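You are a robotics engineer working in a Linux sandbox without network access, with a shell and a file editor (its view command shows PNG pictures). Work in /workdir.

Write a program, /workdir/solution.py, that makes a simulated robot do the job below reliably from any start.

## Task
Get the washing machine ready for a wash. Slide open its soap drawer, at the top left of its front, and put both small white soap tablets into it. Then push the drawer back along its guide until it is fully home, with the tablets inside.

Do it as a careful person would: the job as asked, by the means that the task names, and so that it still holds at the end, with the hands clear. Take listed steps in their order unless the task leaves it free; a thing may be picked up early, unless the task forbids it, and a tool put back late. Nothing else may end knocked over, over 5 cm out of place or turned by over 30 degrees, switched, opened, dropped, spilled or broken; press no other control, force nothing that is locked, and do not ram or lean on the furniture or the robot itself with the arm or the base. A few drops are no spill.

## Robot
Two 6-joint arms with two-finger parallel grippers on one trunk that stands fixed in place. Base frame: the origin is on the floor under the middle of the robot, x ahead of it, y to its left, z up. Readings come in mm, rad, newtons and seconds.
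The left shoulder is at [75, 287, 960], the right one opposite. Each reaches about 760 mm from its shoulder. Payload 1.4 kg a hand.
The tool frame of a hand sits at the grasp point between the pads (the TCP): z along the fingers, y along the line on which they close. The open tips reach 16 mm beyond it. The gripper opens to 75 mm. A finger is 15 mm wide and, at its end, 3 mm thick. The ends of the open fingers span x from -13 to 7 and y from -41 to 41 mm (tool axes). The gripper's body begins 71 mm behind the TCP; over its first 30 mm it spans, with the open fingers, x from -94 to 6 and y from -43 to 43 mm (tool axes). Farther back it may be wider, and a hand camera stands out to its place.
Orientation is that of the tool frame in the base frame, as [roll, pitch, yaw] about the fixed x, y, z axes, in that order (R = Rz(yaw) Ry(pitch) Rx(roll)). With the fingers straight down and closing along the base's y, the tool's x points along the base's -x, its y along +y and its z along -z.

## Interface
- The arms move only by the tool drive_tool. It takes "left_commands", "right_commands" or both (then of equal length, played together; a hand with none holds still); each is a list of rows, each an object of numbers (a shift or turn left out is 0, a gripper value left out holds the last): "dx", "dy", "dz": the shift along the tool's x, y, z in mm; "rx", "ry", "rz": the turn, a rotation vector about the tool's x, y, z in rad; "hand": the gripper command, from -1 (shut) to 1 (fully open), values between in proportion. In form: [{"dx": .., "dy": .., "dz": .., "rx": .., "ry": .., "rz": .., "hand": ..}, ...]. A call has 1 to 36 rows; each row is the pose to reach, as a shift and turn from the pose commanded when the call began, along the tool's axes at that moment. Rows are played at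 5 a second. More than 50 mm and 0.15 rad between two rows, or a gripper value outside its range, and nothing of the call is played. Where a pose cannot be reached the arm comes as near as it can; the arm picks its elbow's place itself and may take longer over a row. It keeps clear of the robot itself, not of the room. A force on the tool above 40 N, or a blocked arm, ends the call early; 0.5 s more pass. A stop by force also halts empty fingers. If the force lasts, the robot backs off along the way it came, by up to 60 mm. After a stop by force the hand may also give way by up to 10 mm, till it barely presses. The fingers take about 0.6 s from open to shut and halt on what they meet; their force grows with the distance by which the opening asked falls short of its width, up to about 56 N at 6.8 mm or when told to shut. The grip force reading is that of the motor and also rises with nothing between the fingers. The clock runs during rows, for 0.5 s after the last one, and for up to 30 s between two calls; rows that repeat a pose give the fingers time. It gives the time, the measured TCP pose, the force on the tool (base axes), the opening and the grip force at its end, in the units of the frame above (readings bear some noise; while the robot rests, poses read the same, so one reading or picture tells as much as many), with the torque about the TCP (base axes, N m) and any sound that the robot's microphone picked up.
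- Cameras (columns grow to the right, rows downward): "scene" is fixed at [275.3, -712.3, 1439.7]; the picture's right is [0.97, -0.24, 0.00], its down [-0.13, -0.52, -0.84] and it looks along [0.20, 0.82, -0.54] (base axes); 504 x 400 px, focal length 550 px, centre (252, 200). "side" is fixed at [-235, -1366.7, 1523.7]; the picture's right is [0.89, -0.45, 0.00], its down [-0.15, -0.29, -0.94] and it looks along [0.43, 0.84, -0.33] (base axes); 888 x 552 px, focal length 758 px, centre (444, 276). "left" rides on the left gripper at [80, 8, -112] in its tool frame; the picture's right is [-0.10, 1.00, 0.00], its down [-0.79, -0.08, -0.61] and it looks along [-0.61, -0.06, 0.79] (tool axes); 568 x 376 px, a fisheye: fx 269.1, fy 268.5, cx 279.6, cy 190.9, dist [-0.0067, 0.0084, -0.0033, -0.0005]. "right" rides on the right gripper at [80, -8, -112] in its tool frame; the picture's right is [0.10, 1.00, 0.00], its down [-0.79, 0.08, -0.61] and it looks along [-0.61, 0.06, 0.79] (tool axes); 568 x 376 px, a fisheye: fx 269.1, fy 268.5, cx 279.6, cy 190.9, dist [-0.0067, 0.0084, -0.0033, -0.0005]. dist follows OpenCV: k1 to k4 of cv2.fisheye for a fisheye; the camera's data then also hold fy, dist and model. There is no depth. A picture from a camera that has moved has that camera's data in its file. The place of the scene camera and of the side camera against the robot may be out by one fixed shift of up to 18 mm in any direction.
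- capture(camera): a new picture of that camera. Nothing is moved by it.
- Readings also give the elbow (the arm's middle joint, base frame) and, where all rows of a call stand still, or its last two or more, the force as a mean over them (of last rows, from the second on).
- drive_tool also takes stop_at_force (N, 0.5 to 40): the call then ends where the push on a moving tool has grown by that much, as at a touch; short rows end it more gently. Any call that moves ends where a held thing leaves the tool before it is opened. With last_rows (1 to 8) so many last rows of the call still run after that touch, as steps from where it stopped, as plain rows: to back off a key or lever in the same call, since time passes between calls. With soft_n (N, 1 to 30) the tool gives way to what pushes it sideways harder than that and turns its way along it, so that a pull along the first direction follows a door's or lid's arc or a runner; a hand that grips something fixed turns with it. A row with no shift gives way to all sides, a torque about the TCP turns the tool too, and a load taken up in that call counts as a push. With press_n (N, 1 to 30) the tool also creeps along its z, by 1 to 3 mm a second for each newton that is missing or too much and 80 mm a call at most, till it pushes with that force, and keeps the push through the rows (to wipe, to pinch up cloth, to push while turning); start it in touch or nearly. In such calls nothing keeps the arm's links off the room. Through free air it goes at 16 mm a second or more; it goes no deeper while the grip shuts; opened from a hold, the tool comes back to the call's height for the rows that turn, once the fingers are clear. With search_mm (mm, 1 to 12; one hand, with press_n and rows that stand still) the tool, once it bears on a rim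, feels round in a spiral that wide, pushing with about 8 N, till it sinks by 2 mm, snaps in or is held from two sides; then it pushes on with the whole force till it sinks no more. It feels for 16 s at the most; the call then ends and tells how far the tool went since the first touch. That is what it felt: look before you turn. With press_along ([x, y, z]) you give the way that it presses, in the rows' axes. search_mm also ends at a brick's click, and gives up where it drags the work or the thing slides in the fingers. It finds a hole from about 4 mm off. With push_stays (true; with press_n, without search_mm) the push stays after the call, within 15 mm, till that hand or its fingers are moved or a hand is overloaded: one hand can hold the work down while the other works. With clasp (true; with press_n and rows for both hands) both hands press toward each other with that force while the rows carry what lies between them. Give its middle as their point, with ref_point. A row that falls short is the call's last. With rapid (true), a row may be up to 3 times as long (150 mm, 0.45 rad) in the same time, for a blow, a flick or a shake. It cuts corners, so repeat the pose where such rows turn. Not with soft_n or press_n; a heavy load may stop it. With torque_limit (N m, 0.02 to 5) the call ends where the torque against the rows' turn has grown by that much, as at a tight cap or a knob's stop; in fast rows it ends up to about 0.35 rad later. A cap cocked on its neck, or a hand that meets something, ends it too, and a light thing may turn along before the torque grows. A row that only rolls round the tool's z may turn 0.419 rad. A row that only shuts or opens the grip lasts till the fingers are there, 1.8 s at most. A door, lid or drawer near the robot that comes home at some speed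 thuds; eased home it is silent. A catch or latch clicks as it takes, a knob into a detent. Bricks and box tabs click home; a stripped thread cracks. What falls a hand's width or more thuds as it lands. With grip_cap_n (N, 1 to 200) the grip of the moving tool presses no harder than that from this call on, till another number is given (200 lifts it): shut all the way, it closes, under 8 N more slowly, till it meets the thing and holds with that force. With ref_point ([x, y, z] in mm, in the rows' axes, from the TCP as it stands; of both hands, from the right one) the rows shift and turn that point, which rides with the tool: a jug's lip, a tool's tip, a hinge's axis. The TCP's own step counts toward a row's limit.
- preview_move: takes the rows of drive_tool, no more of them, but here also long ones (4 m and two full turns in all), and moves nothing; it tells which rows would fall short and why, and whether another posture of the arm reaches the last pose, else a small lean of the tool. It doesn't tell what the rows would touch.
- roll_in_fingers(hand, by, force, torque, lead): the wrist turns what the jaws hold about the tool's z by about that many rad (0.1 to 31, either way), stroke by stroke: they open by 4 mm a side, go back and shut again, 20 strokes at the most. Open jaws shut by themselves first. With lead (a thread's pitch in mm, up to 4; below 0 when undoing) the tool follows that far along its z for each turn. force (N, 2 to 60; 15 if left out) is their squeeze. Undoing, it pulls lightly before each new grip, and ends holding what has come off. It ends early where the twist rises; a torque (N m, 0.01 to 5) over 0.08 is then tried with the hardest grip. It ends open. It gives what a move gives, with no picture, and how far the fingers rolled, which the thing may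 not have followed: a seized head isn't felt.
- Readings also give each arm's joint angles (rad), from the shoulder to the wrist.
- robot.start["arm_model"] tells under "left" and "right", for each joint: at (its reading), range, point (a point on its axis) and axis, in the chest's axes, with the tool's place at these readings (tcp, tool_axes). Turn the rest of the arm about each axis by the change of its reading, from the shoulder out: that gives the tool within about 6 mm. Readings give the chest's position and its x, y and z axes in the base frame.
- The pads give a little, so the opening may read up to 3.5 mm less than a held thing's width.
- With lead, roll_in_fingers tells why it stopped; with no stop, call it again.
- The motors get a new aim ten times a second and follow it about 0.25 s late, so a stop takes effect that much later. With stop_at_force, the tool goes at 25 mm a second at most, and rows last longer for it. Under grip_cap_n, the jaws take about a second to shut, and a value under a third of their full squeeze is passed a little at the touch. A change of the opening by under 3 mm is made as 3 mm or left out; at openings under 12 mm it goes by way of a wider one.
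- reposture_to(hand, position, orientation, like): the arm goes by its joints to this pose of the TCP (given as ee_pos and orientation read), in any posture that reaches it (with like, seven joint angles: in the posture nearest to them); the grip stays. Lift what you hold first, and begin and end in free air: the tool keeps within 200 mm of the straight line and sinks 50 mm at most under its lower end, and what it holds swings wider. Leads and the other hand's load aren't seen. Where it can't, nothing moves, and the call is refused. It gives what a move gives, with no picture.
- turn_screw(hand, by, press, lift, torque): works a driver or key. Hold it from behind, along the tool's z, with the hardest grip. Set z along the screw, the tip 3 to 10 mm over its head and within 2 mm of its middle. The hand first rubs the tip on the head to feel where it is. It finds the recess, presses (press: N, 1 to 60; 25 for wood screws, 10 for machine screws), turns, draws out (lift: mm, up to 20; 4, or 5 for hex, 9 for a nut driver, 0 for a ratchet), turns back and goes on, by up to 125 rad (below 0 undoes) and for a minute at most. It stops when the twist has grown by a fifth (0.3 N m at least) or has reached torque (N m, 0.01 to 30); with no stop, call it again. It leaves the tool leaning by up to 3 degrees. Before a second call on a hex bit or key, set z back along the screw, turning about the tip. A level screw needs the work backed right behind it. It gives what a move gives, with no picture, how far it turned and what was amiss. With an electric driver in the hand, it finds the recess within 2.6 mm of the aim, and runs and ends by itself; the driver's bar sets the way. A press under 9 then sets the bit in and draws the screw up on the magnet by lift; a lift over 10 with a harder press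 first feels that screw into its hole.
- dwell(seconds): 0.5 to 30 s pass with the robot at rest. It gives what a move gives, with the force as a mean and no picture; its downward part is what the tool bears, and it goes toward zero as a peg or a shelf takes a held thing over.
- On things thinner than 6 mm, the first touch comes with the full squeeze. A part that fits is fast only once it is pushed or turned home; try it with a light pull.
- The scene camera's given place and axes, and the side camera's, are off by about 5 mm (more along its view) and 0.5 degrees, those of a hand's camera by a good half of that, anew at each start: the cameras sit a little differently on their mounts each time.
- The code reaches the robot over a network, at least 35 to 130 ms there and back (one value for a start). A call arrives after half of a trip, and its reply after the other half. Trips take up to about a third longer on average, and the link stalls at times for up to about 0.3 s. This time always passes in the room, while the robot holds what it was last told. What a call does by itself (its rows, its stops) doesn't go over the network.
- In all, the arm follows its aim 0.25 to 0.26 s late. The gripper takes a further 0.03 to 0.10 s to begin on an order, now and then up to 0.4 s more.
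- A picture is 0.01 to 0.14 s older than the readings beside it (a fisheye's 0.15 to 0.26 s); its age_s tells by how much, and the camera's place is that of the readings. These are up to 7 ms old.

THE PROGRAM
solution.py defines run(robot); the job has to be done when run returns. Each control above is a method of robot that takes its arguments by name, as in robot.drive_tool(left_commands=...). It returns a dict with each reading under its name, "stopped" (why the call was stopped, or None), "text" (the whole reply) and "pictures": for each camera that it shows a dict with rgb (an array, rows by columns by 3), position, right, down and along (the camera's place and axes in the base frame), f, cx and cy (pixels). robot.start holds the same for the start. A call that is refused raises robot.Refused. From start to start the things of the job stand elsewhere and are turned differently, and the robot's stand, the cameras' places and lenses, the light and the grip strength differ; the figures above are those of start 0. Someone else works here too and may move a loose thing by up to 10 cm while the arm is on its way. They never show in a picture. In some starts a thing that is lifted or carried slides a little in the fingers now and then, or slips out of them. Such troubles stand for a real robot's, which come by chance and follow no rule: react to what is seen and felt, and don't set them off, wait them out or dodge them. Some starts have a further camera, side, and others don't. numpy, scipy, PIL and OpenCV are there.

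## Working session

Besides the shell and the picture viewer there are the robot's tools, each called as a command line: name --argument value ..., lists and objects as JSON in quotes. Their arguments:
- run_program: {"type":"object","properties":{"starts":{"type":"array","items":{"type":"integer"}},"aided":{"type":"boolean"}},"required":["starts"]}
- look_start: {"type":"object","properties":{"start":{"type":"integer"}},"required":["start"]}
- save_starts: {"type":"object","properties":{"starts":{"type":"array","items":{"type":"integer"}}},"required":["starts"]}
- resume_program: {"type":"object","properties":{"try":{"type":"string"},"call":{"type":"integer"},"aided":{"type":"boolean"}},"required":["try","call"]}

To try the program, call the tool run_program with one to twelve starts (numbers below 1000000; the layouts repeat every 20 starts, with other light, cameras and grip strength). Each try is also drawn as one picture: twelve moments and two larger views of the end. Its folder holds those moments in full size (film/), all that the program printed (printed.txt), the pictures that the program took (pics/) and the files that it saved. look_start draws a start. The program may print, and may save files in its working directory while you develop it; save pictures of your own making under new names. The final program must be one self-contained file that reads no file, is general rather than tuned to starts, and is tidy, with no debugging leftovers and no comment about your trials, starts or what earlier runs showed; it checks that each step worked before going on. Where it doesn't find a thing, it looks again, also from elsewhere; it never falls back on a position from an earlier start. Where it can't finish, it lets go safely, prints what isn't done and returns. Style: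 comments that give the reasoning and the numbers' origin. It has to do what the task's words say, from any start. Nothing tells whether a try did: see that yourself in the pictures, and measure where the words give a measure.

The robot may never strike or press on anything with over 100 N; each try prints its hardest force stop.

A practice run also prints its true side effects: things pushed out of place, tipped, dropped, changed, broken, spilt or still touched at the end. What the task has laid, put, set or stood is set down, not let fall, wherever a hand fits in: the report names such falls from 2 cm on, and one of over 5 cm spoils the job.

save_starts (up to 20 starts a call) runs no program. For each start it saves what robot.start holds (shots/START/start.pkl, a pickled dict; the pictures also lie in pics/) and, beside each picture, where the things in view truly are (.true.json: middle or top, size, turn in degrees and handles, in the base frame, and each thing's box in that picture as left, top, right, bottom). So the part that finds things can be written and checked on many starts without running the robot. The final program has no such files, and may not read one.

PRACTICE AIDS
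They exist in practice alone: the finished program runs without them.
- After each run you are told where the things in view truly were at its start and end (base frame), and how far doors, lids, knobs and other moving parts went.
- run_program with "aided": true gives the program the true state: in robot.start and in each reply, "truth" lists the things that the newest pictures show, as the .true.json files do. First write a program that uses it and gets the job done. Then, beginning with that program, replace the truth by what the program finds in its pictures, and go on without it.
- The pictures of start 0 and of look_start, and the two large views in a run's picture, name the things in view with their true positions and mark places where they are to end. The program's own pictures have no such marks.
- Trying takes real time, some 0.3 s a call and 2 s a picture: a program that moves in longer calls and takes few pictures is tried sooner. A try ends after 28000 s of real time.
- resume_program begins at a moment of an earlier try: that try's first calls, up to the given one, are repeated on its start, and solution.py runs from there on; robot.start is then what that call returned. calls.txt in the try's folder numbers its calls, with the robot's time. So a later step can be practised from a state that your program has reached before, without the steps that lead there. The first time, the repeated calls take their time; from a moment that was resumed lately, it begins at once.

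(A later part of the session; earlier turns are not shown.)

```bash
cd /workdir/dev; ls; ls ../runs | tail -30; wc -l p1.py p2.py p3.py p4.py; sed 's/  */ /g' ../runs/019_start218/trace.txt | grep -vE "steer<|slide<" | sed 's/state.*true s/s/; s/lag.*gap/gap/' | cut -c1-220
```

```text
G.pkl
audit.py
ba.pkl
ba.py
ba2.py
ba3.py
base.py
build.sh
e1.py
e2.py
e3.py
e4.py
e5.py
fing.py
geo.py
harness.py
mkexp.py
ov.py
p1.py
p1_old.py
p2.py
p2_outline.py
p2_r2.py
p3.py
p3_r10.bak
p4.py
p4_r10.bak
plan0.py
t1.py
t10.py
t11.py
t12.py
t13.py
t14.py
t15.py
t16.py
t17.py
t18.py
t19.py
t2.py
t3.py
t4.py
t5.py
t6.py
t7.py
t8.py
t9.py
tools.py
view.py
011_start103
012_start0
012_start103
012_start104
012_start107
013_start107
014_start107
015_start107
016_start103
017_start103
018_start202
018_start203
018_start204
018_start206
018_start208
018_start210
018_start211
018_start217
019_start200
019_start201
019_start205
019_start207
019_start209
019_start212
019_start213
019_start214
019_start215
019_start216
019_start218
019_start219
  437 p1.py
  108 p2.py
  377 p3.py
  362 p4.py
 1284 total
1 3s l locate_machine<_run_code tip [378.5 62.4 946.8] gap 75.0 0.0 slk 209 93 
 plan_handle [ -7. 14.3 754.6 87. 74. 90. ] 
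3 8s l open_drawer<_run_code tip [ -14. -128.9 857.5] gap 50.0 0.1 slk 201 34 
4 LOOK 1 l open_drawer<_run_code match 0.52 jump [ 7.3 5.1 15.9] [-4.3 3. -1.4] s []
5 11s l look_at_handle<take_handle tip [-15.3 -52.7 780.5] gap 50.0 0.1 slk 112 30 
6 LOOK 2 l look_at_handle<take_handle match 0.70 jump [1.9 1.6 2.6] [2.3 0.3 0.1] s []
 plan_handle [ -4.7 15.1 754.6 86. 75.9 90. ] 
8 LOOK 3 l take_handle<open_drawer match 0.44 jump [ 4.1 -3.1 -1.3] [ 0.1 0.3 -0.4] s []
12 20s l grip<take_handle tip [ -4.1 15.6 756.7] gap 27.2 49.8 slk 40 33 
17 31s r look_from<survey tip [111.2 -30.3 962.6] gap 75.0 0.0 slk 67 71 
18 LOOK 4 r look_from<survey match 0.84 jump [ 3.2 -4.2 -8.8] [3.1 1.1 3.1] s []
 tablets [([160.1, 63.6, 850. , 112.5, 56.8]), ([ 20.1, 47.9, 850. , 82.5, 56.5])] true []
 plan_grasp [158.8 66.8 854.5 112.5 30. -0. ] cost 0.0 gap 48
 plan_grasp [ 16.1 48.5 855.1 172. 35. -0.4] cost 1.1 gap 60
 plan_grasp [158.8 66.8 854.5 112.5 30. -0. ] cost 0.0 gap 48
19 36s r approach<pick tip [183.1 4.6 937.7] gap 48.0 0.0 slk 96 71 
20 LOOK 5 r approach<pick match 0.88 jump [ 1. -5. -0.5] [-0.5 -0.2 0. ] s []
 tablets [([159.4, 64. , 850. , 112.5, 53.3])] true []
 plan_grasp [158.1 67.3 854.5 112.5 30. -0. ] cost 0.0 gap 48
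21 38s r approach<pick tip [169.7 44.1 898.6] gap 48.0 0.0 slk 80 80 
22 LOOK 6 r approach<pick match 0.88 jump [1.4 0.4 0.5] [-0.1 0.1 0.2] s []
 tablets [([159.6, 62.7, 850. , 112.5, 49.5])] true []
 plan_grasp [158.2 65.9 854.5 112.5 30. 0. ] cost 0.0 gap 48
30 51s r grip<pick tip [158.3 66.9 852.8] gap 23.5 15.0 slk 82 94 
31 54s r withdraw<pick tip [165.3 56.2 880.4] gap 23.5 14.4 slk 77 82 
 plan_release [-42.4 -89.7 766.9 171.2 31.4 -5.5] 
32 58s r deliver<load_tablets tip [ 7.6 52.2 893.9] gap 7.8 0.1 slk 2 69 STOP stopped in row 15 (right hand): the held thing left the tool; the commanded pose is now the measured one 
33 62s r look_from<look_inside tip [-46.2 -46. 900.4] gap 74.8 0.0 slk 89 11 
34 LOOK 7 r look_from<look_inside match 0.69 jump [11.3 12.9 -6.7] [-0. -2.6 -1.2] s []
 tablets [] true []
35 64s r look_from<look_inside tip [-30.9 -33.2 891.8] gap 74.8 0.1 slk 79 21 
36 LOOK 8 r look_from<look_inside match 0.89 jump [-0.1 -0.6 0.5] [0. 0.1 0.2] s []
 tablets [] true []
37 65s r look_from<survey tip [-32.6 -34.1 893.2] gap 74.8 0.1 slk 86 1 
38 LOOK 9 r look_from<survey match 0.86 jump [-0.1 -0.7 -0.5] [-0. 0. -0.1] s []
 tablets [] true []
39 71s r look_from<survey tip [ 60.9 -9.8 947.3] gap 74.8 0.1 slk 71 97 
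40 LOOK 10 r look_from<survey match 0.72 jump [ 5.7 -8.7 -3.9] [-0.9 1.6 0.7] s []
 tablets [([ 54.7, 40.7, 850. , 165. , 35.3])] true []
41 74s r look_from<survey tip [198.6 20.6 960.8] gap 74.8 0.0 slk 88 68 
42 LOOK 11 r look_from<survey match 0.83 jump [-4.4 0.5 -1.2] [-0. -0.4 0.2] s []
 tablets [([ 55.7, 40.4, 850. , 165. , 44.8])] true []
 plan_grasp [ 51.3 41.6 854.5 165. 30. -0. ] cost 0.0 gap 48
 plan_grasp [ 51.3 41.6 854.5 165. 30. -0. ] cost 0.0 gap 48
43 79s r approach<pick tip [119.4 23.1 946.2] gap 47.8 0.0 slk 44 64 
44 LOOK 12 r approach<pick match 0.77 jump [2.3 3.2 3.7] [-0.4 0.2 0.3] s []
 tablets [] true []
45 82s r look_from<survey tip [109.3 -29. 960.4] gap 74.8 0.0 slk 66 73 
46 LOOK 13 r look_from<survey match 0.86 jump [-0.1 0.3 -1.2] [ 0.9 0. -0.6] s []
 tablets [([ 53.6, 40.5, 850. , 172.5, 33.5])] true []
47 86s r look_from<survey tip [ 60.9 -10.7 957.4] gap 74.8 0.0 slk 68 99 
48 LOOK 14 r look_from<survey match 0.79 jump [ 1.2 -1.1 -0.5] [-0.4 0.3 0.1] s []
 tablets [([ 54.4, 41.1, 850. , 165. , 35.7])] true []
49 89s r look_from<survey tip [195.6 20.7 961.6] gap 74.8 0.1 slk 89 69 
50 LOOK 15 r look_from<survey match 0.82 jump [-2.8 0.7 -1.8] [-0.1 -0.5 0.2] s []
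 tablets [([ 55.4, 40.1, 850. , 165. , 36.7])] true []
 plan_grasp [ 50.2 40.9 854.5 172.5 30. 0. ] cost 0.0 gap 48
 plan_grasp [ 50.2 40.9 854.5 172.5 30. 0. ] cost 0.0 gap 48
51 94s r approach<pick tip [120.6 31.6 947.6] gap 47.8 0.1 slk 35 57 
52 LOOK 16 r approach<pick match 0.77 jump [0.4 3. 3.7] [-0.8 0.2 0.2] s []
 tablets [] true []
53 97s r look_from<survey tip [110.2 -28.8 957.1] gap 74.8 0.0 slk 65 72 
54 LOOK 17 r look_from<survey match 0.87 jump [-0. -0.3 -1.9] [ 1.4 0.1 -0.6] s []
 tablets [([ 53.7, 40.4, 850. , 165. , 45.4])] true []
55 100s r look_from<survey tip [ 60.1 -10.3 959.6] gap 74.8 0.1 slk 68 99 
56 LOOK 18 r look_from<survey match 0.79 jump [ 1.1 -1.6 -0.2] [-0.4 0.3 0.1] s []
 tablets [([ 54.4, 41.1, 850. , 165. , 41.1])] true []
57 103s r look_from<survey tip [196.3 21.1 961.8] gap 74.8 0.0 slk 90 69 
58 LOOK 19 r look_from<survey match 0.82 jump [-1.8 0.2 -0.7] [-0.1 -0.5 0.2] s []
 tablets [([ 54.2, 41.4, 850. , 165. , 34.4])] true []
 plan_grasp [ 50.3 41.3 854.5 165. 30. -0. ] cost 0.0 gap 48
 plan_grasp [ 50.3 41.3 854.5 165. 30. -0. ] cost 0.0 gap 48
59 108s r approach<pick tip [118.4 23. 947.2] gap 47.8 0.0 slk 44 64 
60 LOOK 20 r approach<pick match 0.76 jump [-0.1 1.6 2.1] [-0.5 0.1 0.4] s []
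 tablets [] true []
61 111s r look_from<survey tip [110.2 -28.5 958.6] gap 74.8 0.0 slk 66 73 
62 LOOK 21 r look_from<survey match 0.88 jump [ 0.5 0.3 -1.2] [ 1.1 0. -0.5] s []
 tablets [] true []
63 114s r look_from<survey tip [ 62.4 -10.8 958.3] gap 74.8 0.0 slk 67 99 
64 LOOK 22 r look_from<survey match 0.78 jump [ 0.3 -0.7 0.7] [-0.7 0.1 -0. ] s []
 tablets [([ 54.5, 41.1, 850. , 165. , 42. ])] true []
65 118s r look_from<survey tip [195.6 20.6 960.3] gap 74.8 0.0 slk 90 69 
66 LOOK 23 r look_from<survey match 0.86 jump [-1.4 -0.4 -1.8] [ 0.1 -0.2 0.2] s []
 tablets [([ 54.7, 40.5, 850. , 165. , 32.9])] true []
 tablets [([ 53.7, 40.5, 850. , 165. , 27. ])] true []
 tablets [([ 54.5, 41.1, 850. , 165. , 42. ]), ([ 17.2, 51.1, 850. , 82.5, 19.4])] true []
 tablets [([ 54.7, 40.5, 850. , 165. , 32.9])] true []
 plan_grasp [ 13.1 51.7 855.3 171.8 36.7 -0.5] cost 1.1 gap 60
 plan_grasp [ 13.1 51.7 855.3 171.8 36.7 -0.5] cost 1.1 gap 60
67 126s r approach<pick tip [ 82.5 41.9 948.7] gap 59.8 0.0 slk 33 71 
68 LOOK 24 r approach<pick match 0.78 jump [-0.3 3. 2.8] [-0.8 0.4 0.4] s []
 tablets [] true []
69 129s r look_from<survey tip [109.1 -27.3 960. ] gap 74.8 0.1 slk 67 74 
70 LOOK 25 r look_from<survey match 0.87 jump [-0.1 -0.8 -1.6] [ 1.3 -0.2 -0.6] s []
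 tablets [([ 53.6, 40.5, 850. , 172.5, 32. ])] true []
71 132s r look_from<survey tip [ 61.6 -10.1 957.4] gap 74.8 0.1 slk 68 99 
72 LOOK 26 r look_from<survey match 0.78 jump [ 0.4 -1.6 0.1] [-0.6 0.2 -0. ] s []
 tablets [([ 54.4, 41.1, 850. , 165. , 38. ])] true []
73 135s r look_from<survey tip [197.5 20.5 960.4] gap 74.8 0.1 slk 91 69 
74 LOOK 27 r look_from<survey match 0.81 jump [-1.8 0.1 -2.3] [-0. -0.5 0.2] s []
 tablets [([ 54.8, 40.5, 850. , 165. , 39.7])] true []
 tablets [([ 53.6, 40.5, 850. , 172.5, 32. ]), ([ 16.9, 50.3, 850. , 82.5, 24.7])] true []
 tablets [([ 54.4, 41.1, 850. , 165. , 38. ]), ([ 15.9, 50.2, 850. , 90. , 21.6])] true []
 tablets [([ 54.8, 40.5, 850. , 165. , 39.7])] true []
 plan_grasp [ 12.8 50.9 855.3 171.8 36.8 -0.6] cost 1.1 gap 60
 plan_grasp [ 12.8 50.9 855.3 171.8 36.8 -0.6] cost 1.1 gap 60
75 143s r approach<pick tip [ 82.1 41.2 949.7] gap 59.8 0.0 slk 32 71 
76 LOOK 28 r approach<pick match 0.76 jump [0.2 3. 2.6] [-0.6 0.1 0.4] s []
 tablets [] true []
77 146s r look_from<survey tip [111.3 -29. 955.4] gap 74.8 0.1 slk 65 72 
78 LOOK 29 r look_from<survey match 0.86 jump [ 0.1 -0.2 -0.8] [ 1.1 0.2 -0.6] s []
 tablets [([ 53.7, 40.4, 850. , 165. , 46.1])] true []
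79 149s r look_from<survey tip [ 62.9 -11.3 956.2] gap 74.8 0.0 slk 68 99 
80 LOOK 30 r look_from<survey match 0.80 jump [ 0. -1.6 -0.1] [-0.6 0.2 -0.1] s []
 tablets [([ 54.4, 41.1, 850. , 165. , 39.3])] true []
81 152s r look_from<survey tip [198.2 19.9 960.1] gap 74.8 0.1 slk 91 69 
82 LOOK 31 r look_from<survey match 0.84 jump [-1.5 -0.1 -2.1] [-0.1 -0.4 0.3] s []
 tablets [([ 54. , 40.9, 850. , 165. , 35.8])] true []
 tablets [([ 53.7, 40.4, 850. , 165. , 46.1]), ([ 15.7, 50.7, 850. , 82.5, 23.1])] true []
 tablets [([ 54.4, 41.1, 850. , 165. , 39.3])] true []
 tablets [([ 54.8, 40.9, 850. , 165. , 36.6]), ([ 4.7, 51.7, 850. , 82.5, 22.3])] true []
 plan_grasp [ 11.6 51.3 855.3 171.8 36.9 -0.5] cost 1.1 gap 60
 plan_grasp [ 11.6 51.3 855.3 171.8 36.9 -0.5] cost 1.1 gap 60
83 161s r approach<pick tip [ 81.4 41.1 949.6] gap 59.5 0.1 slk 33 71 
84 LOOK 32 r approach<pick match 0.78 jump [0.6 3. 2.3] [-0.5 0.1 0.5] s []
 tablets [] true []
85 164s r look_from<survey tip [107.5 -27.7 959.9] gap 74.5 0.0 slk 65 72 
86 LOOK 33 r look_from<survey match 0.87 jump [-0.5 -0.8 -0.1] [ 1.2 0.2 -0.6] s []
 tablets [([ 53.5, 40.5, 850. , 165. , 31.2])] true []
87 167s r look_from<survey tip [ 61.1 -10.8 960.4] gap 74.5 0.0 slk 68 99 
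88 LOOK 34 r look_from<survey match 0.80 jump [ 0.2 -0.9 0.2] [-0.6 0.1 -0. ] s []
 tablets [([ 54.3, 41.1, 850. , 165. , 40.6])] true []
89 170s r look_from<survey tip [197.9 19.8 958.5] gap 74.5 0.1 slk 91 69 
90 LOOK 35 r look_from<survey match 0.85 jump [-1.5 -0. -2.3] [-0.1 -0.4 0.3] s []
 tablets [([ 55.8, 40.4, 850. , 165. , 37.4])] true []
 tablets [([ 53.5, 40.5, 850. , 165. , 31.2]), ([ 16. , 48.8, 850. , 90. , 29. ])] true []
 tablets [([ 54.3, 41.1, 850. , 165. , 40.6])] true []
 tablets [([ 54.8, 41. , 850. , 165. , 38.7]), ([173.3, 124.6, 850. , 0. , 21.3])] true []
 plan_grasp [169.8 124.6 854.5 180. 30. 0. ] cost 0.0 gap 48
 plan_grasp [169.8 124.6 854.5 180. 30. 0. ] cost 0.0 gap 48
91 178s r approach<pick tip [240.8 124.3 945.9] gap 49.0 0.0 slk 40 43 
92 LOOK 36 r approach<pick match 0.83 jump [0.2 0.3 3.1] [-1. -0.9 0.9] s []
 tablets [] true []
93 181s r look_from<survey tip [110.9 -31.1 965.6] gap 75.0 0.1 slk 61 69 
94 LOOK 37 r look_from<survey match 0.88 jump [0.4 0.3 0. ] [ 1.7 1. -1.3] s []
 tablets [([ 53.5, 40.6, 850. , 172.5, 37.8])] true []
95 184s r look_from<survey tip [ 60.9 -10.3 960.8] gap 75.0 0.1 slk 67 99 
96 LOOK 38 r look_from<survey match 0.79 jump [ 0.6 0.1 -0.4] [-0.4 0.3 0.1] s []
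 tablets [([ 54.4, 41.2, 850. , 165. , 40.5])] true []
97 187s r look_from<survey tip [197.8 19.3 960.5] gap 75.0 0.1 slk 92 70 
98 LOOK 39 r look_from<survey match 0.84 jump [-1.4 -0.3 -2.8] [-0.2 -0.4 0.2] s []
 tablets [([ 54. , 40.9, 850. , 165. , 35.3])] true []
 tablets [([ 53.5, 40.6, 850. , 172.5, 37.8]), ([ 15.8, 49.2, 850. , 90. , 29. ])] true []
 tablets [([ 54.4, 41.2, 850. , 165. , 40.5]), ([ 15.8, 49.6, 850. , 90. , 21.3])] true []
 tablets [([ 54. , 40.9, 850. , 165. , 35.3]), ([ 4.8, 52.8, 850. , 82.5, 25.8])] true []
99 194s l grip<release_handle tip [ 9.8 -180.1 754.7] gap 49.8 0.0 slk 208 7 
100 196s l release_handle<let_go tip [ 7.5 -224.3 740. ] gap 49.8 0.0 slk 241 -3 
```

```bash
cd /workdir/dev; cat p4.py
```

```text
# ------------------------------------------------------------------- the job

def stance_of(u, d, z, heading, tilt, roll=0):
    return np.array([u, d, z, heading * DEG, tilt * DEG, roll * DEG])


def short_of(stance, back, up):
    return stance + np.r_[-back * np.cos(stance[3]), -back * np.sin(stance[3]), up, 0, 0, 0]


OPEN = 75.0
GRIP_FORCE = 18.0       # ample for a tablet of some 15 g, and too little to crack it

# Where the left hand looks for the machine (base frame: x, y, z, heading, tilt):
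# near its own start, and a hand's width above the machine's top.
SEARCH_POSES = [(370, 70, 960, -40, 45), (350, 40, 970, -62, 42), (330, 110, 980, -30, 50), (400, 20, 970, -48, 35)]
# Where the right hand looks at the front of the top, and into the wide compartment.
TOP_VIEWS = [stance_of(110, -30, 960, 130, 35), stance_of(60, -10, 950, 150, 42), stance_of(200, 20, 960, 120, 30)]
TRAY_VIEWS = [stance_of(-45, -47, 905, 132, 53, 90), stance_of(-50, -70, 905, 198, 54, -80)]
TOP_AREA = (LEFT + 10, 300, FRONT + 8, 230)


class Job:
    def __init__(self, robot):
        self.left, self.right = Hand(robot, "left"), Hand(robot, "right")
        self.handle = None          # the left hand's stance on the shut drawer's handle
        self.pinch = None           # where it took hold (as read), and the opening then
        self.taken_from = None      # the stance at which the right hand took what it holds
        self.inside = []            # the tablets last seen in the drawer
        self.misses = []            # places where a tablet was sought in vain
        self.to_do = ["open the drawer", "put both tablets in", "push the drawer home"]

    # The drawer.

    def locate_machine(self):
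        hand = self.left
        for x, y, z, heading, tilt in SEARCH_POSES:
            hand.play([pose((x, y, z), aimed(heading * DEG, tilt * DEG))], OPEN)
            hand.belief = find_machine(hand.photograph(), hand.reading(), hand.mount)
            if hand.belief:
                hand.looked_from = hand.reading()
                return
        raise Trouble("the washing machine was not found")

    def before_handle(self, distance):
        """The pinching pose for the drawer as it stands, drawn back along the fingers."""
        tool = shifted(tool_at(self.handle), [0, -self.left.belief.state[10], 0])
        return shifted(tool, -distance * tool[:3, 2])

    def look_at_handle(self):
        for distance in (70, 95, 50):
            self.left.go(self.before_handle(distance), gap=HANDLE_OPENING)
            if self.left.look().match > MATCH:
                return
        raise Trouble("the drawer's handle could not be made out")

    def take_handle(self):
        hand = self.left
        for _ in range(3):
            self.look_at_handle()
            self.handle = plan_handle(hand)
            hand.steer(self.before_handle(32), 3, tries=3)
            hand.look()
            hand.glide([self.before_handle(distance) for distance in (20, 10)])
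            hand.steer(self.before_handle(0), 2, tries=5)
            hand.grip(0)
            if self.holds_handle():
                self.pinch = hand.reading()[:3, 3], hand.belief.state[10]
                return
            hand.grip(HANDLE_OPENING)
        raise Trouble("the fingers got no hold of the handle")

    def holds_handle(self):
        # 24 mm high, and wider to slanted fingers.
        return 18 < self.left.gap() < 36

    def outward(self):
        return -Belief.machine(self.left.belief.state)[:3, 1]

    def opening(self):
        place, opening = self.pinch
        return opening + (self.left.reading()[:3, 3] - place) @ self.outward()

    def slide(self, distance, pace):
        """Move the held handle along its guide; returns how far it followed."""
        hand, before = self.left, self.opening()
        hand.play([shifted(hand.command, distance * self.outward())], pace=pace)
        return abs(self.opening() - before)

    def push(self):
        return self.left.force() @ self.outward()

    def strain(self):
        """How far the command leads the hand along the guide."""
        return (self.left.command[:3, 3] - self.left.reading()[:3, 3]) @ self.outward()

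    def release_handle(self):
        hand = self.left
        if self.pinch is not None:
            hand.belief.set_opening(max(self.opening(), 0), 4)
            self.pinch = None
            hand.grip(HANDLE_OPENING)
            hand.play([shifted(hand.command, -40 * hand.command[:3, 2])], pace=8)

    def open_drawer(self):
        hand = self.left
        self.handle = plan_handle(hand)
        hand.go(shifted(self.before_handle(150), [0, 0, 60]), gap=HANDLE_OPENING)
        hand.look()
        for _ in range(3):
            self.take_handle()
            for _ in range(10):
                missing = TRAVEL - self.opening()
                # A drawer takes 25 N at the most; one that holds out beyond that is at its stop.
                if missing < 2 or -self.push() > 30 or not self.holds_handle():
                    break
                if self.slide(missing, 12) < 1 and (missing < 10 or hand.stopped):
                    break
            self.slide(-0.7 * self.strain(), 8)
            # Three quarters of the way leave the other hand room enough.
            if self.holds_handle() and self.opening() > 0.75 * TRAVEL:
                return
            self.release_handle()
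        raise Trouble("the drawer did not come out")

    def shut_drawer(self):
        hand, clicked = self.left, False
        for _ in range(3):
            if self.pinch is None:
                self.take_handle()
            self.slide(11 - self.opening() - self.strain(), 10)
            # The rest by millimetres, so that it comes home silently: stretched out, the arm
            # pushes up to 10 N harder for each. A catch may need 25 N, and clicks as it takes.
            for _ in range(45):
                stands = self.slide(-1 if self.push() > 8 else -2, 1) < 0.6
                clicked |= "click" in hand.reply["text"]
                at_stop = stands and self.push() > (18 if clicked else 29) or hand.stopped
                if at_stop:
                    break
            # Ease off, though too little to pull, so that the opened fingers do not spring forward.
            self.slide(2.5 * (not hand.stopped), 2)
            self.release_handle()
            self.look_at_handle()
            # The picture, good to 4 mm along the guide, tells home from a jam on the way.
            if at_stop and hand.belief.state[10] < 6:
                hand.go(shifted(self.before_handle(150), [0, 0, 40]))
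                return
        raise Trouble("the drawer is still %.0f mm out" % hand.belief.state[10])

    # The tablets.

    def ground(self, tablets=(), berth=12):
        return Ground(self.right.belief.state[10], tablets, berth)

    def look_from(self, stance):
        hand = self.right
        hand.go(route(hand, [stance], self.ground(), hand_shape(OPEN), 30, room=25), gap=OPEN)
        return hand.look()

    def misses_at(self, tablet):
        return sum(np.linalg.norm(tablet[:2] - place) < 15 for place in self.misses)

    def survey(self, wanted):
        """The tablets on the top, from as many viewpoints as it takes to see those wanted.
        If none is plain, faint ones are worth a closer look."""
        tablets, views = [], []

        def gather(view, least):
            tablets.extend([new for new in find_tablets(view, TOP, TOP_AREA, least) if self.misses_at(new) < 3
                            and all(np.linalg.norm(new[:2] - old[:2]) > 20 for old in tablets)])

        for stance in TOP_VIEWS:
            view = self.look_from(stance)
            if view.match > MATCH:
                views.append(view)
                gather(view, LIKENESS)
            if len(tablets) >= max(wanted, 1):
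                break
        if wanted > 0 and not tablets:
            for view in views:
                gather(view, 0.7 * LIKENESS)
        return tablets

    def approach(self, plan, tablet, others):
        """Lower the hand onto a tablet as a planner says. Returns the tablet as last seen
        and the stance; None if it is no longer there or the hand was stopped."""
        hand, opening = self.right, self.right.belief.state[10]
        _, stance, gap = plan(hand, tablet, others, opening)
        # Two looks on the way in: the arm's error shifts, and the tablet may have been moved.
        for back, up in ((70, 85), (22, 42)):
            ground = self.ground(others + [tablet], 5)
            hand.go(route(hand, [short_of(stance, back, up)], ground, hand_shape(gap), 30, room=10), gap=gap)
            seen = find_tablets(hand.look(), TOP, np.repeat(tablet[:2], 2) + [-25, 25, -25, 25], 0.85 * LIKENESS)
            if not seen:
                return None
            tablet = seen[0]
            _, stance, gap = plan(hand, tablet, others, opening, stance if up < 50 else None)
        if abs(gap - hand.gap()) > 3:
            hand.grip(gap)
        way = [short_of(stance, back, up) for back, up in ((22, 42), (4, 22), (0, 12))]
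        if not hand.glide(route(hand, way, self.ground(others, 2), hand_shape(gap), 16)):
            self.withdraw(stance, others)
            return None
        hand.touch_down(tool_at(stance))
        return tablet, stance

    def withdraw(self, stance, others):
        hand, way = self.right, [short_of(stance, 0, 15), short_of(stance, 12, 32)]
        hand.go(route(hand, way, self.ground(others, 2), hand_shape(hand.gap()), 20), pace=8)
        return way[-1]

    def draw_near(self, tablet, others):
        """Hook a tablet that is too far out for a grasp, and draw it some 40 mm nearer."""
        reached = self.approach(plan_hook, tablet, others)
        if reached:
            hand, (_, start) = self.right, reached
            # Aiming 2 mm too low at each step builds up a light press. Friction makes the
            # arm lag sideways, so it has to be under way before the finger draws back.
            sideways = start + np.r_[hook_stroke(start, 8, 0) - [0, 0, 2], np.zeros(3)]
            end = sideways + np.r_[hook_stroke(start), np.zeros(3)]
            for _ in range(4):
                if np.linalg.norm(hand.steer(tool_at(sideways), 0, tries=1)[:2]) < 4:
                    break
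            hand.glide(tool_at(np.linspace(sideways, end, 8)[1:]))
            self.withdraw(end, others)

    def pick(self, tablet, others):
        """Take a tablet and lift it a little. Returns where the hand then stands and the
        tablet's pose in the tool; None if it was not there or the fingers did not get it."""
        hand = self.right
        reached = self.approach(plan_grasp, tablet, others)
        if not reached:
            return None
        tablet, stance = reached
        hand.grip(0, grip_cap_n=GRIP_FORCE)
        held = np.linalg.inv(hand.tool()) @ tablet_pose(tablet)
        held[1, 3] = 0      # the fingers centre it
        taken = self.holds_tablet()
        if taken:
            self.taken_from = stance
        elif hand.gap() > 3:
            # Just enough to free it: slanted fingers that open wide would wedge against the top.
            hand.grip(hand.gap() + 10)
        lifted = self.withdraw(stance, others)
        return (lifted, held) if taken and self.holds_tablet() else None

    def holds_tablet(self):
        # From its thickness, less the pads' give, to its diagonal.
        hand = self.right
        return 10 < hand.gap() < 44 and hand.reply["right_grip_force"] > 5 and "left the tool" not in hand.reply["text"]

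    def deliver(self, lifted, held, others):
        """Set the held tablet down in the wide compartment. False if it slipped on the way."""
        hand = self.right
        corners = placed(held, TABLET_CORNERS)
        load = np.vstack([hand_shape(hand.gap() + 12), corners])
        release = plan_release(hand, load, held, self.ground(self.inside, 5), hand.belief.state[10])
        # Low over the top, and off it only at the compartment's mouth: never over the floor.
        mouth = np.r_[release[0] + 10, FRONT + 25, lifted[2], (lifted[3:] + release[3:]) / 2]
        above = np.r_[release[:2], TOP + 15, release[3:]]
        for way in ([lifted, mouth], [mouth, above]):
            if not hand.go(route(hand, way, self.ground(others), load, 25, room=14), pace=20):
                self.raise_hand(10)
            if not self.holds_tablet():
                return False
        hand.look(corners)
        ground = self.ground(self.inside, 5)
        release = plan_release(hand, load, held, ground, hand.belief.state[10])
        above = np.r_[release[:2], TRAY_RIM + 30, release[3:]]
        path = route(hand, [above, release], ground, load, 14)
        if hand.glide(path):
            hand.steer(path[-1], 3.5, tries=2)
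        kept = self.holds_tablet()
        if kept:
            hand.grip(hand.gap() + 12)
        hand.glide([tool for tool in path[::-1] if tool[2, 3] > hand.tool()[2, 3] + 5])
        hand.go(route(hand, [above + [10, 0, 45, 0, 0, 0]], ground, load, 30, room=20), pace=15)
        return kept

    def raise_hand(self, distance):
        if "left the tool" not in self.right.reply["text"]:
            self.right.play([shifted(self.right.command, [0, 0, distance])], pace=10)

    def look_inside(self, expected):
        """Find the tablets in the wide compartment, from its other end too if one is missing."""
        self.inside = []
        for stance in TRAY_VIEWS:
            view = self.look_from(stance)
            area = (TRAY_WALLS[0] + 4, TRAY_WALLS[1] - 4, TRAY_FRONT - view.opening, FRONT + 20)
            self.inside = max(self.inside, find_tablets(view, TRAY_FLOOR, area, 0.85 * LIKENESS)[:2], key=len)
            if len(self.inside) >= expected:
                return

    def load_tablets(self):
        hand, state = self.right, self.left.belief.state
        # The other arm has errors of its own: of the left one's belief only the machine's place carries over.
        hand.belief = Belief(np.r_[state[:4], np.zeros(6), self.opening()],
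                             np.r_[8, 8, 4, 2 * DEG, Belief.FRESH[4:10], 5])
        set_down = fell_in = 0
        for _ in range(14):
            tablets = self.survey(2 - max(set_down, len(self.inside)))
            if not tablets:
                break
            fell_in = min(fell_in, max(2 - set_down - len(tablets), 0))
            # The one that is easiest to get at goes first; that makes room for the other.
            choices = [(tablet, [other for other in tablets if other is not tablet]) for tablet in tablets]
            costs = [plan_grasp(hand, *choice, hand.belief.state[10])[0] + 3 * self.misses_at(choice[0])
                     for choice in choices]
            tablet, others = choices[np.argmin(costs)]
            # A cost of 10 stands for fingers some 15 degrees askew and as much off level.
            grasp = self.pick(tablet, others) if min(costs) < 10 else self.draw_near(tablet, others)
            if grasp is None:
                self.misses.append(tablet[:2])
            elif self.deliver(*grasp, others):
                set_down += 1
                self.look_inside(set_down)
            elif hand.tool()[1, 3] < FRONT + 30:
                fell_in += 1
                self.look_inside(set_down + fell_in)
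            self.taken_from = None
            if set_down == 2:
                break
        # One tablet may hide the other, so what the fingers felt counts as well: one
        # that slipped out at the compartment and lies nowhere on the top has dropped in.
        count = max(len(self.inside), set_down + fell_in * (not tablets))
        if count < 2:
            raise Trouble("only %d of the tablets got into the drawer" % count)

    def clear_right_hand(self):
        self.right.go(tool_at(stance_of(260, -130, 990, 130, 35)))

    def let_go(self):
        """Put back a tablet that is still held, and take the hands off everything."""
        if self.taken_from is not None and self.holds_tablet():
            hand, above = self.right, self.taken_from + [0, 0, 35, 0, 0, 0]
            hand.go([shifted(hand.tool(), [0, 0, max(TOP + 50 - hand.tool()[2, 3], 0)]), tool_at(above)], pace=15)
            hand.touch_down(tool_at(self.taken_from))
            hand.grip(hand.gap() + 15)
            hand.go(tool_at(above), pace=10)
        self.release_handle()

    def carry_out(self):
        self.locate_machine()
        self.open_drawer()
        self.to_do.pop(0)
        self.load_tablets()
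        self.to_do.pop(0)
        self.clear_right_hand()
        self.shut_drawer()
        self.to_do.pop(0)


def run(robot):
    job = Job(robot)
    try:
        job.carry_out()
        print("Done: both tablets are in the drawer, and it is home.")
    except (Trouble, robot.Refused) as trouble:
        job.let_go()
        print("Stopped, because %s. Not done: %s." % (trouble, ", ".join(job.to_do)))
```

```bash
cd /workdir/dev; cat p2.py; cat tools.py; ls ../runs/019_start218 ../runs/019_start218/pics | head -80
```

```text
# --------------------------------------------------------------- the tablets
# A tablet is (u, d, z of its underside, yaw). White on white, it differs from the
# machine by a few percent only, too little for edges. So the shading of a whole
# patch of the picture is compared with that of a chamfered block.

def tablet_pose(tablets):
    return pose(tablets[..., :3] + [0, 0, TABLET[2] / 2], yawed(tablets[..., 3]))


TABLET_CORNERS = TABLET / 2 * [(x, y, z) for z in (-1, 1) for x, y in ((-1, -1), (1, -1), (1, 1), (-1, 1))]
# The 26 facets of a tablet: facet . point <= limit holds inside it.
FACETS = np.array([facet for facet in np.ndindex(3, 3, 3) if facet != (1, 1, 1)]) - 1.0
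FACET_LIMITS = np.abs(FACETS) @ (TABLET / 2 - CHAMFER) + CHAMFER


def tablet_pictures(tablet, eye, rays):
    """Three pictures that add up to a tablet's log brightness in any light: its looks
    in even light, and what light along either of its axes adds. Also where it is."""
    where = tablet_pose(tablet)
    eye, rays = placed(np.linalg.inv(where), [eye])[0], rays @ where[:3, :3]
    height = FACET_LIMITS - FACETS @ eye
    nearness, front = rays @ FACETS.T / height, height < 0
    hit = nearness[..., front].min(-1) > nearness[..., ~front].max(-1)
    normals = FACETS[front] / np.linalg.norm(FACETS[front], axis=1, keepdims=True)
    x, y, z = np.moveaxis(normals[nearness[..., front].argmin(-1)], -1, 0) * hit
    ground = (eye - rays * (eye[2] + TABLET[2] / 2) / np.minimum(rays[..., 2:], -1))[..., :2]
    distance = np.linalg.norm(np.maximum(np.abs(ground) - TABLET[:2] / 2 + CHAMFER, 0), axis=-1)
    # Measured on tablets: the top is 7 % brighter than the machine, the sides are 11 %
    # darker, and so is a soft shadow that fades within some 4 mm.
    even = np.where(hit, 0.22 * z - 0.15 + 0.04 * (z > 0) * np.hypot(x, y), -0.16 * np.exp(-distance / 4))
    return np.float32(np.stack([even, x, y], -1)), hit


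def blurred(image, width):
    return cv2.GaussianBlur(image, (0, 0), width, borderType=cv2.BORDER_REPLICATE)


def ends_agree(found, expected, near):
    """How well two patches correlate along the direction in which the first changes
    least. A straight edge can pass for a tablet's side, but it has no ends."""
    found, expected = (np.array(np.gradient(blurred(patch, 1)))[:, near] for patch in (found, expected))
    least = np.linalg.eigh(found @ found.T)[1][:, 0]
    a, b = least @ found, least @ expected
    return max(a @ b, 0) / (np.linalg.norm(a) * np.linalg.norm(b) + 1e-9)


def match_tablet(view, place, yaws, reach, spacing):
    """The best tablet within reach of a place (mm, across the line of sight), and its
    likeness: the share of the detail that it explains, times the agreement of its ends."""
    eye, middle = view.camera[:3, 3], place + [0, 0, TABLET[2] / 2]
    ahead = (middle - eye) / np.linalg.norm(middle - eye)
    sideways = np.cross(ahead, [0, 0, 1])
    axes = np.array([sideways, np.cross(ahead, sideways)]) / np.linalg.norm(sideways)
    half, more = round(28 / spacing), round(reach / spacing)
    rows, columns = np.mgrid[-half - more:half + more + 1, -half - more:half + more + 1]
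    rays = middle - eye + spacing * np.dstack([columns, rows]) @ axes

    def at_height(z):
        return eye + rays * (z - eye[2]) / np.minimum(rays[..., 2:], -1)

    pixels = view.project(view.camera, eye + rays)
    seen = np.float32(view.free[view.index(pixels)] & in_sight(eye, at_height(place[2] + TABLET[2]), view.opening))
    shade = cv2.remap(view.grey, np.float32(pixels), None, cv2.INTER_LINEAR)
    # Only detail between about 1 and 4 mm counts: finer is grain, broader is other things' shadow.
    fine, broad = 0.8 / spacing, 4 / spacing
    detail = seen * (blurred(shade, fine) - blurred(shade * seen, broad) / (blurred(seen, broad) + 1e-3))
    # Stronger edges than a tablet's own are toned down.
    detail = 0.06 * np.arcsinh(detail / 0.06)
    cuts = np.lib.stride_tricks.sliding_window_view(detail, (2 * half + 1,) * 2).reshape(-1, 2 * half + 1, 2 * half + 1)
    places = at_height(middle[2])[half:-half, half:-half, :2].reshape(-1, 2)
    lens = 0.9 * np.linalg.norm(middle - eye) / view.picture["f"] / spacing
    matches = []
    for yaw in yaws:
        pictures, hit = tablet_pictures(np.r_[place, yaw], eye, rays[more:-more, more:-more])
        pictures = blurred(pictures, np.hypot(fine, lens)) - blurred(pictures, np.hypot(broad, lens))
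        near = cv2.distanceTransform(np.uint8(~hit), cv2.DIST_L2, 3) * spacing < 5
        terms, found = pictures[near], cuts[:, near]
        weights = found @ terms @ np.linalg.inv(terms.T @ terms + 0.01 * np.eye(3, dtype=np.float32))
        # No light makes a tablet much fainter than that.
        weights[:, 0] = np.maximum(weights[:, 0], 0.7)
        grain = 0.006 ** 2
        shares = 1 - (np.square(found - weights @ terms.T).mean(1) + grain) / (np.square(found).mean(1) + grain)
        best = shares.argmax()
        likeness = shares[best] * ends_agree(cuts[best], pictures @ weights[best], near)
        matches.append((likeness, np.r_[places[best], place[2], yaw]))
    return max(matches, key=lambda match: match[0])


# A tablet in full view has a likeness of 0.4 to 0.7, the hem of a cloth up to 0.25.
LIKENESS = 0.3


def find_tablets(view, level, area, least=LIKENESS):
    """The tablets that lie at a level within an area (least and most u, then d), likest first."""
    u, d = np.meshgrid(*(np.linspace(a, b, 2 * int((b - a) / 36) + 3)[1::2] for a, b in (area[:2], area[2:])))
    places = np.c_[u.ravel(), d.ravel(), np.full(u.size, level)]
    places = places[view.free[view.index(view.project(view.camera, places))]]
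    rough = [match_tablet(view, place, np.arange(0, np.pi, 20 * DEG), 18, 1.5) for place in places]
    fine = [match_tablet(view, tablet[:3], np.arange(0, np.pi, 7.5 * DEG), 6, 1.0)
            for likeness, tablet in rough if likeness > least / 2]
    found = []
    for likeness, tablet in sorted(fine, key=lambda match: -match[0]):
        if (likeness > least and area[0] < tablet[0] < area[1] and area[2] < tablet[1] < area[3]
                and all(np.linalg.norm(tablet[:2] - other[:2]) > 20 for other in found)):
            found.append(tablet)
    return found
import numpy as np, cv2, pickle, sys, time
np.set_printoptions(precision=1,suppress=True,linewidth=200)
def reading_of(S,l,h): return S.pose(l[h+'_ee_pos'],S.Rotation.from_euler('xyz',l[h+'_orientation']).as_matrix())
def nominal_of(S,pic,rd):
    C=np.array([pic['right'],pic['down'],pic['along']]).T
    return np.linalg.inv(rd)@S.pose(pic['position'],S.Rotation.from_matrix(C).as_matrix())
def overlay(view,cam,pts,sup,sc=1.5,txt=''):
    v=view.picture['rgb'][:,:,::-1].copy(); v[~view.free]=v[~view.free]//2+np.uint8([40,0,0])
    v=cv2.resize(v,None,fx=sc,fy=sc,interpolation=cv2.INTER_CUBIC)
    for q,s in zip(view.project(cam,pts),sup): cv2.circle(v,tuple(((q+.5)*sc-.5).round().astype(int).tolist()),1,(0,255,0) if s>.4 else (0,0,255),-1)
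    cv2.putText(v,txt,(5,18),0,.55,(0,255,255),2)
    return v
def sheet(ims,nc,name='/workdir/pics/v.png'):
    ims=list(ims)
    while len(ims)%nc: ims.append(ims[0]*0)
    cv2.imwrite(name,np.vstack([np.hstack(ims[r:r+nc]) for r in range(0,len(ims),nc)]))
import types,glob
def load_sol(parts=('p1','p2','p3')):
    S=types.ModuleType('S'); exec(''.join(open(f'/workdir/dev/{p}.py').read() for p in parts),S.__dict__); return S
def logs(n):
    n=str(n).split('_'); return pickle.load(open(glob.glob(f'/workdir/runs/{int(n[0]):03d}_start{n[1] if len(n)>1 else chr(42)}/log.pkl')[0],'rb'))
def view_of(S,e):
    v=S.View(e['pic']); v.hide_hand(e['mount'],e['gap'],e.get('load',())); v.camera=e.get('camera'); v.opening=e['state'][10] if 'state' in e else 0; return v
def show(S,e,sc=1.5,txt='',state=None):
    v=view_of(S,e); st=e['state'] if state is None else state; cam=S.Belief.true_tool(st,e['reading'])@e['mount']
    dr=S.machine_drawing(st[10],e['side']=='left'); pts=dr.at(st[10]); dr.keep(S.in_sight(cam[:3,3],pts,st[10])&v.free[v.index(v.project(cam,pts))]); pts=dr.at(st[10])
    o,c=v.nearest_lines(v.project(cam,pts),v.normals(cam,pts,dr.directions),dr.kinds,2.5)
    sup=np.minimum(c/.12,1)/(1+(3*o/2.5)**2)
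    for t in e['tabs']:
        q=S.placed(S.tablet_pose(t[:4]),S.TABLET_CORNERS); pts=np.vstack([pts,q]); sup=np.r_[sup,np.ones(8)]
    return overlay(v,cam,pts,sup,sc,txt)
../runs/019_start218:
calls.txt
film
film.png
log.pkl
pics
printed.txt
solution.py
trace.txt

../runs/019_start218/pics:
000_left.json
000_left.png
000_right.json
000_right.png
000_scene.json
000_scene.png
000_side.json
000_side.png
002_left.json
002_left.png
005_left.json
005_left.png
007_left.json
007_left.png
010_left.json
010_left.png
023_right.json
023_right.png
026_right.json
026_right.png
028_right.json
028_right.png
044_right.json
044_right.png
046_right.json
046_right.png
048_right.json
048_right.png
051_right.json
051_right.png
053_right.json
053_right.png
056_right.json
056_right.png
058_right.json
058_right.png
061_right.json
061_right.png
063_right.json
063_right.png
066_right.json
066_right.png
068_right.json
068_right.png
071_right.json
071_right.png
073_right.json
073_right.png
076_right.json
076_right.png
078_right.json
078_right.png
081_right.json
081_right.png
083_right.json
083_right.png
086_right.json
086_right.png
088_right.json
088_right.png
090_right.json
090_right.png
093_right.json
093_right.png
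096_right.json
096_right.png
098_right.json
098_right.png
100_right.json
```

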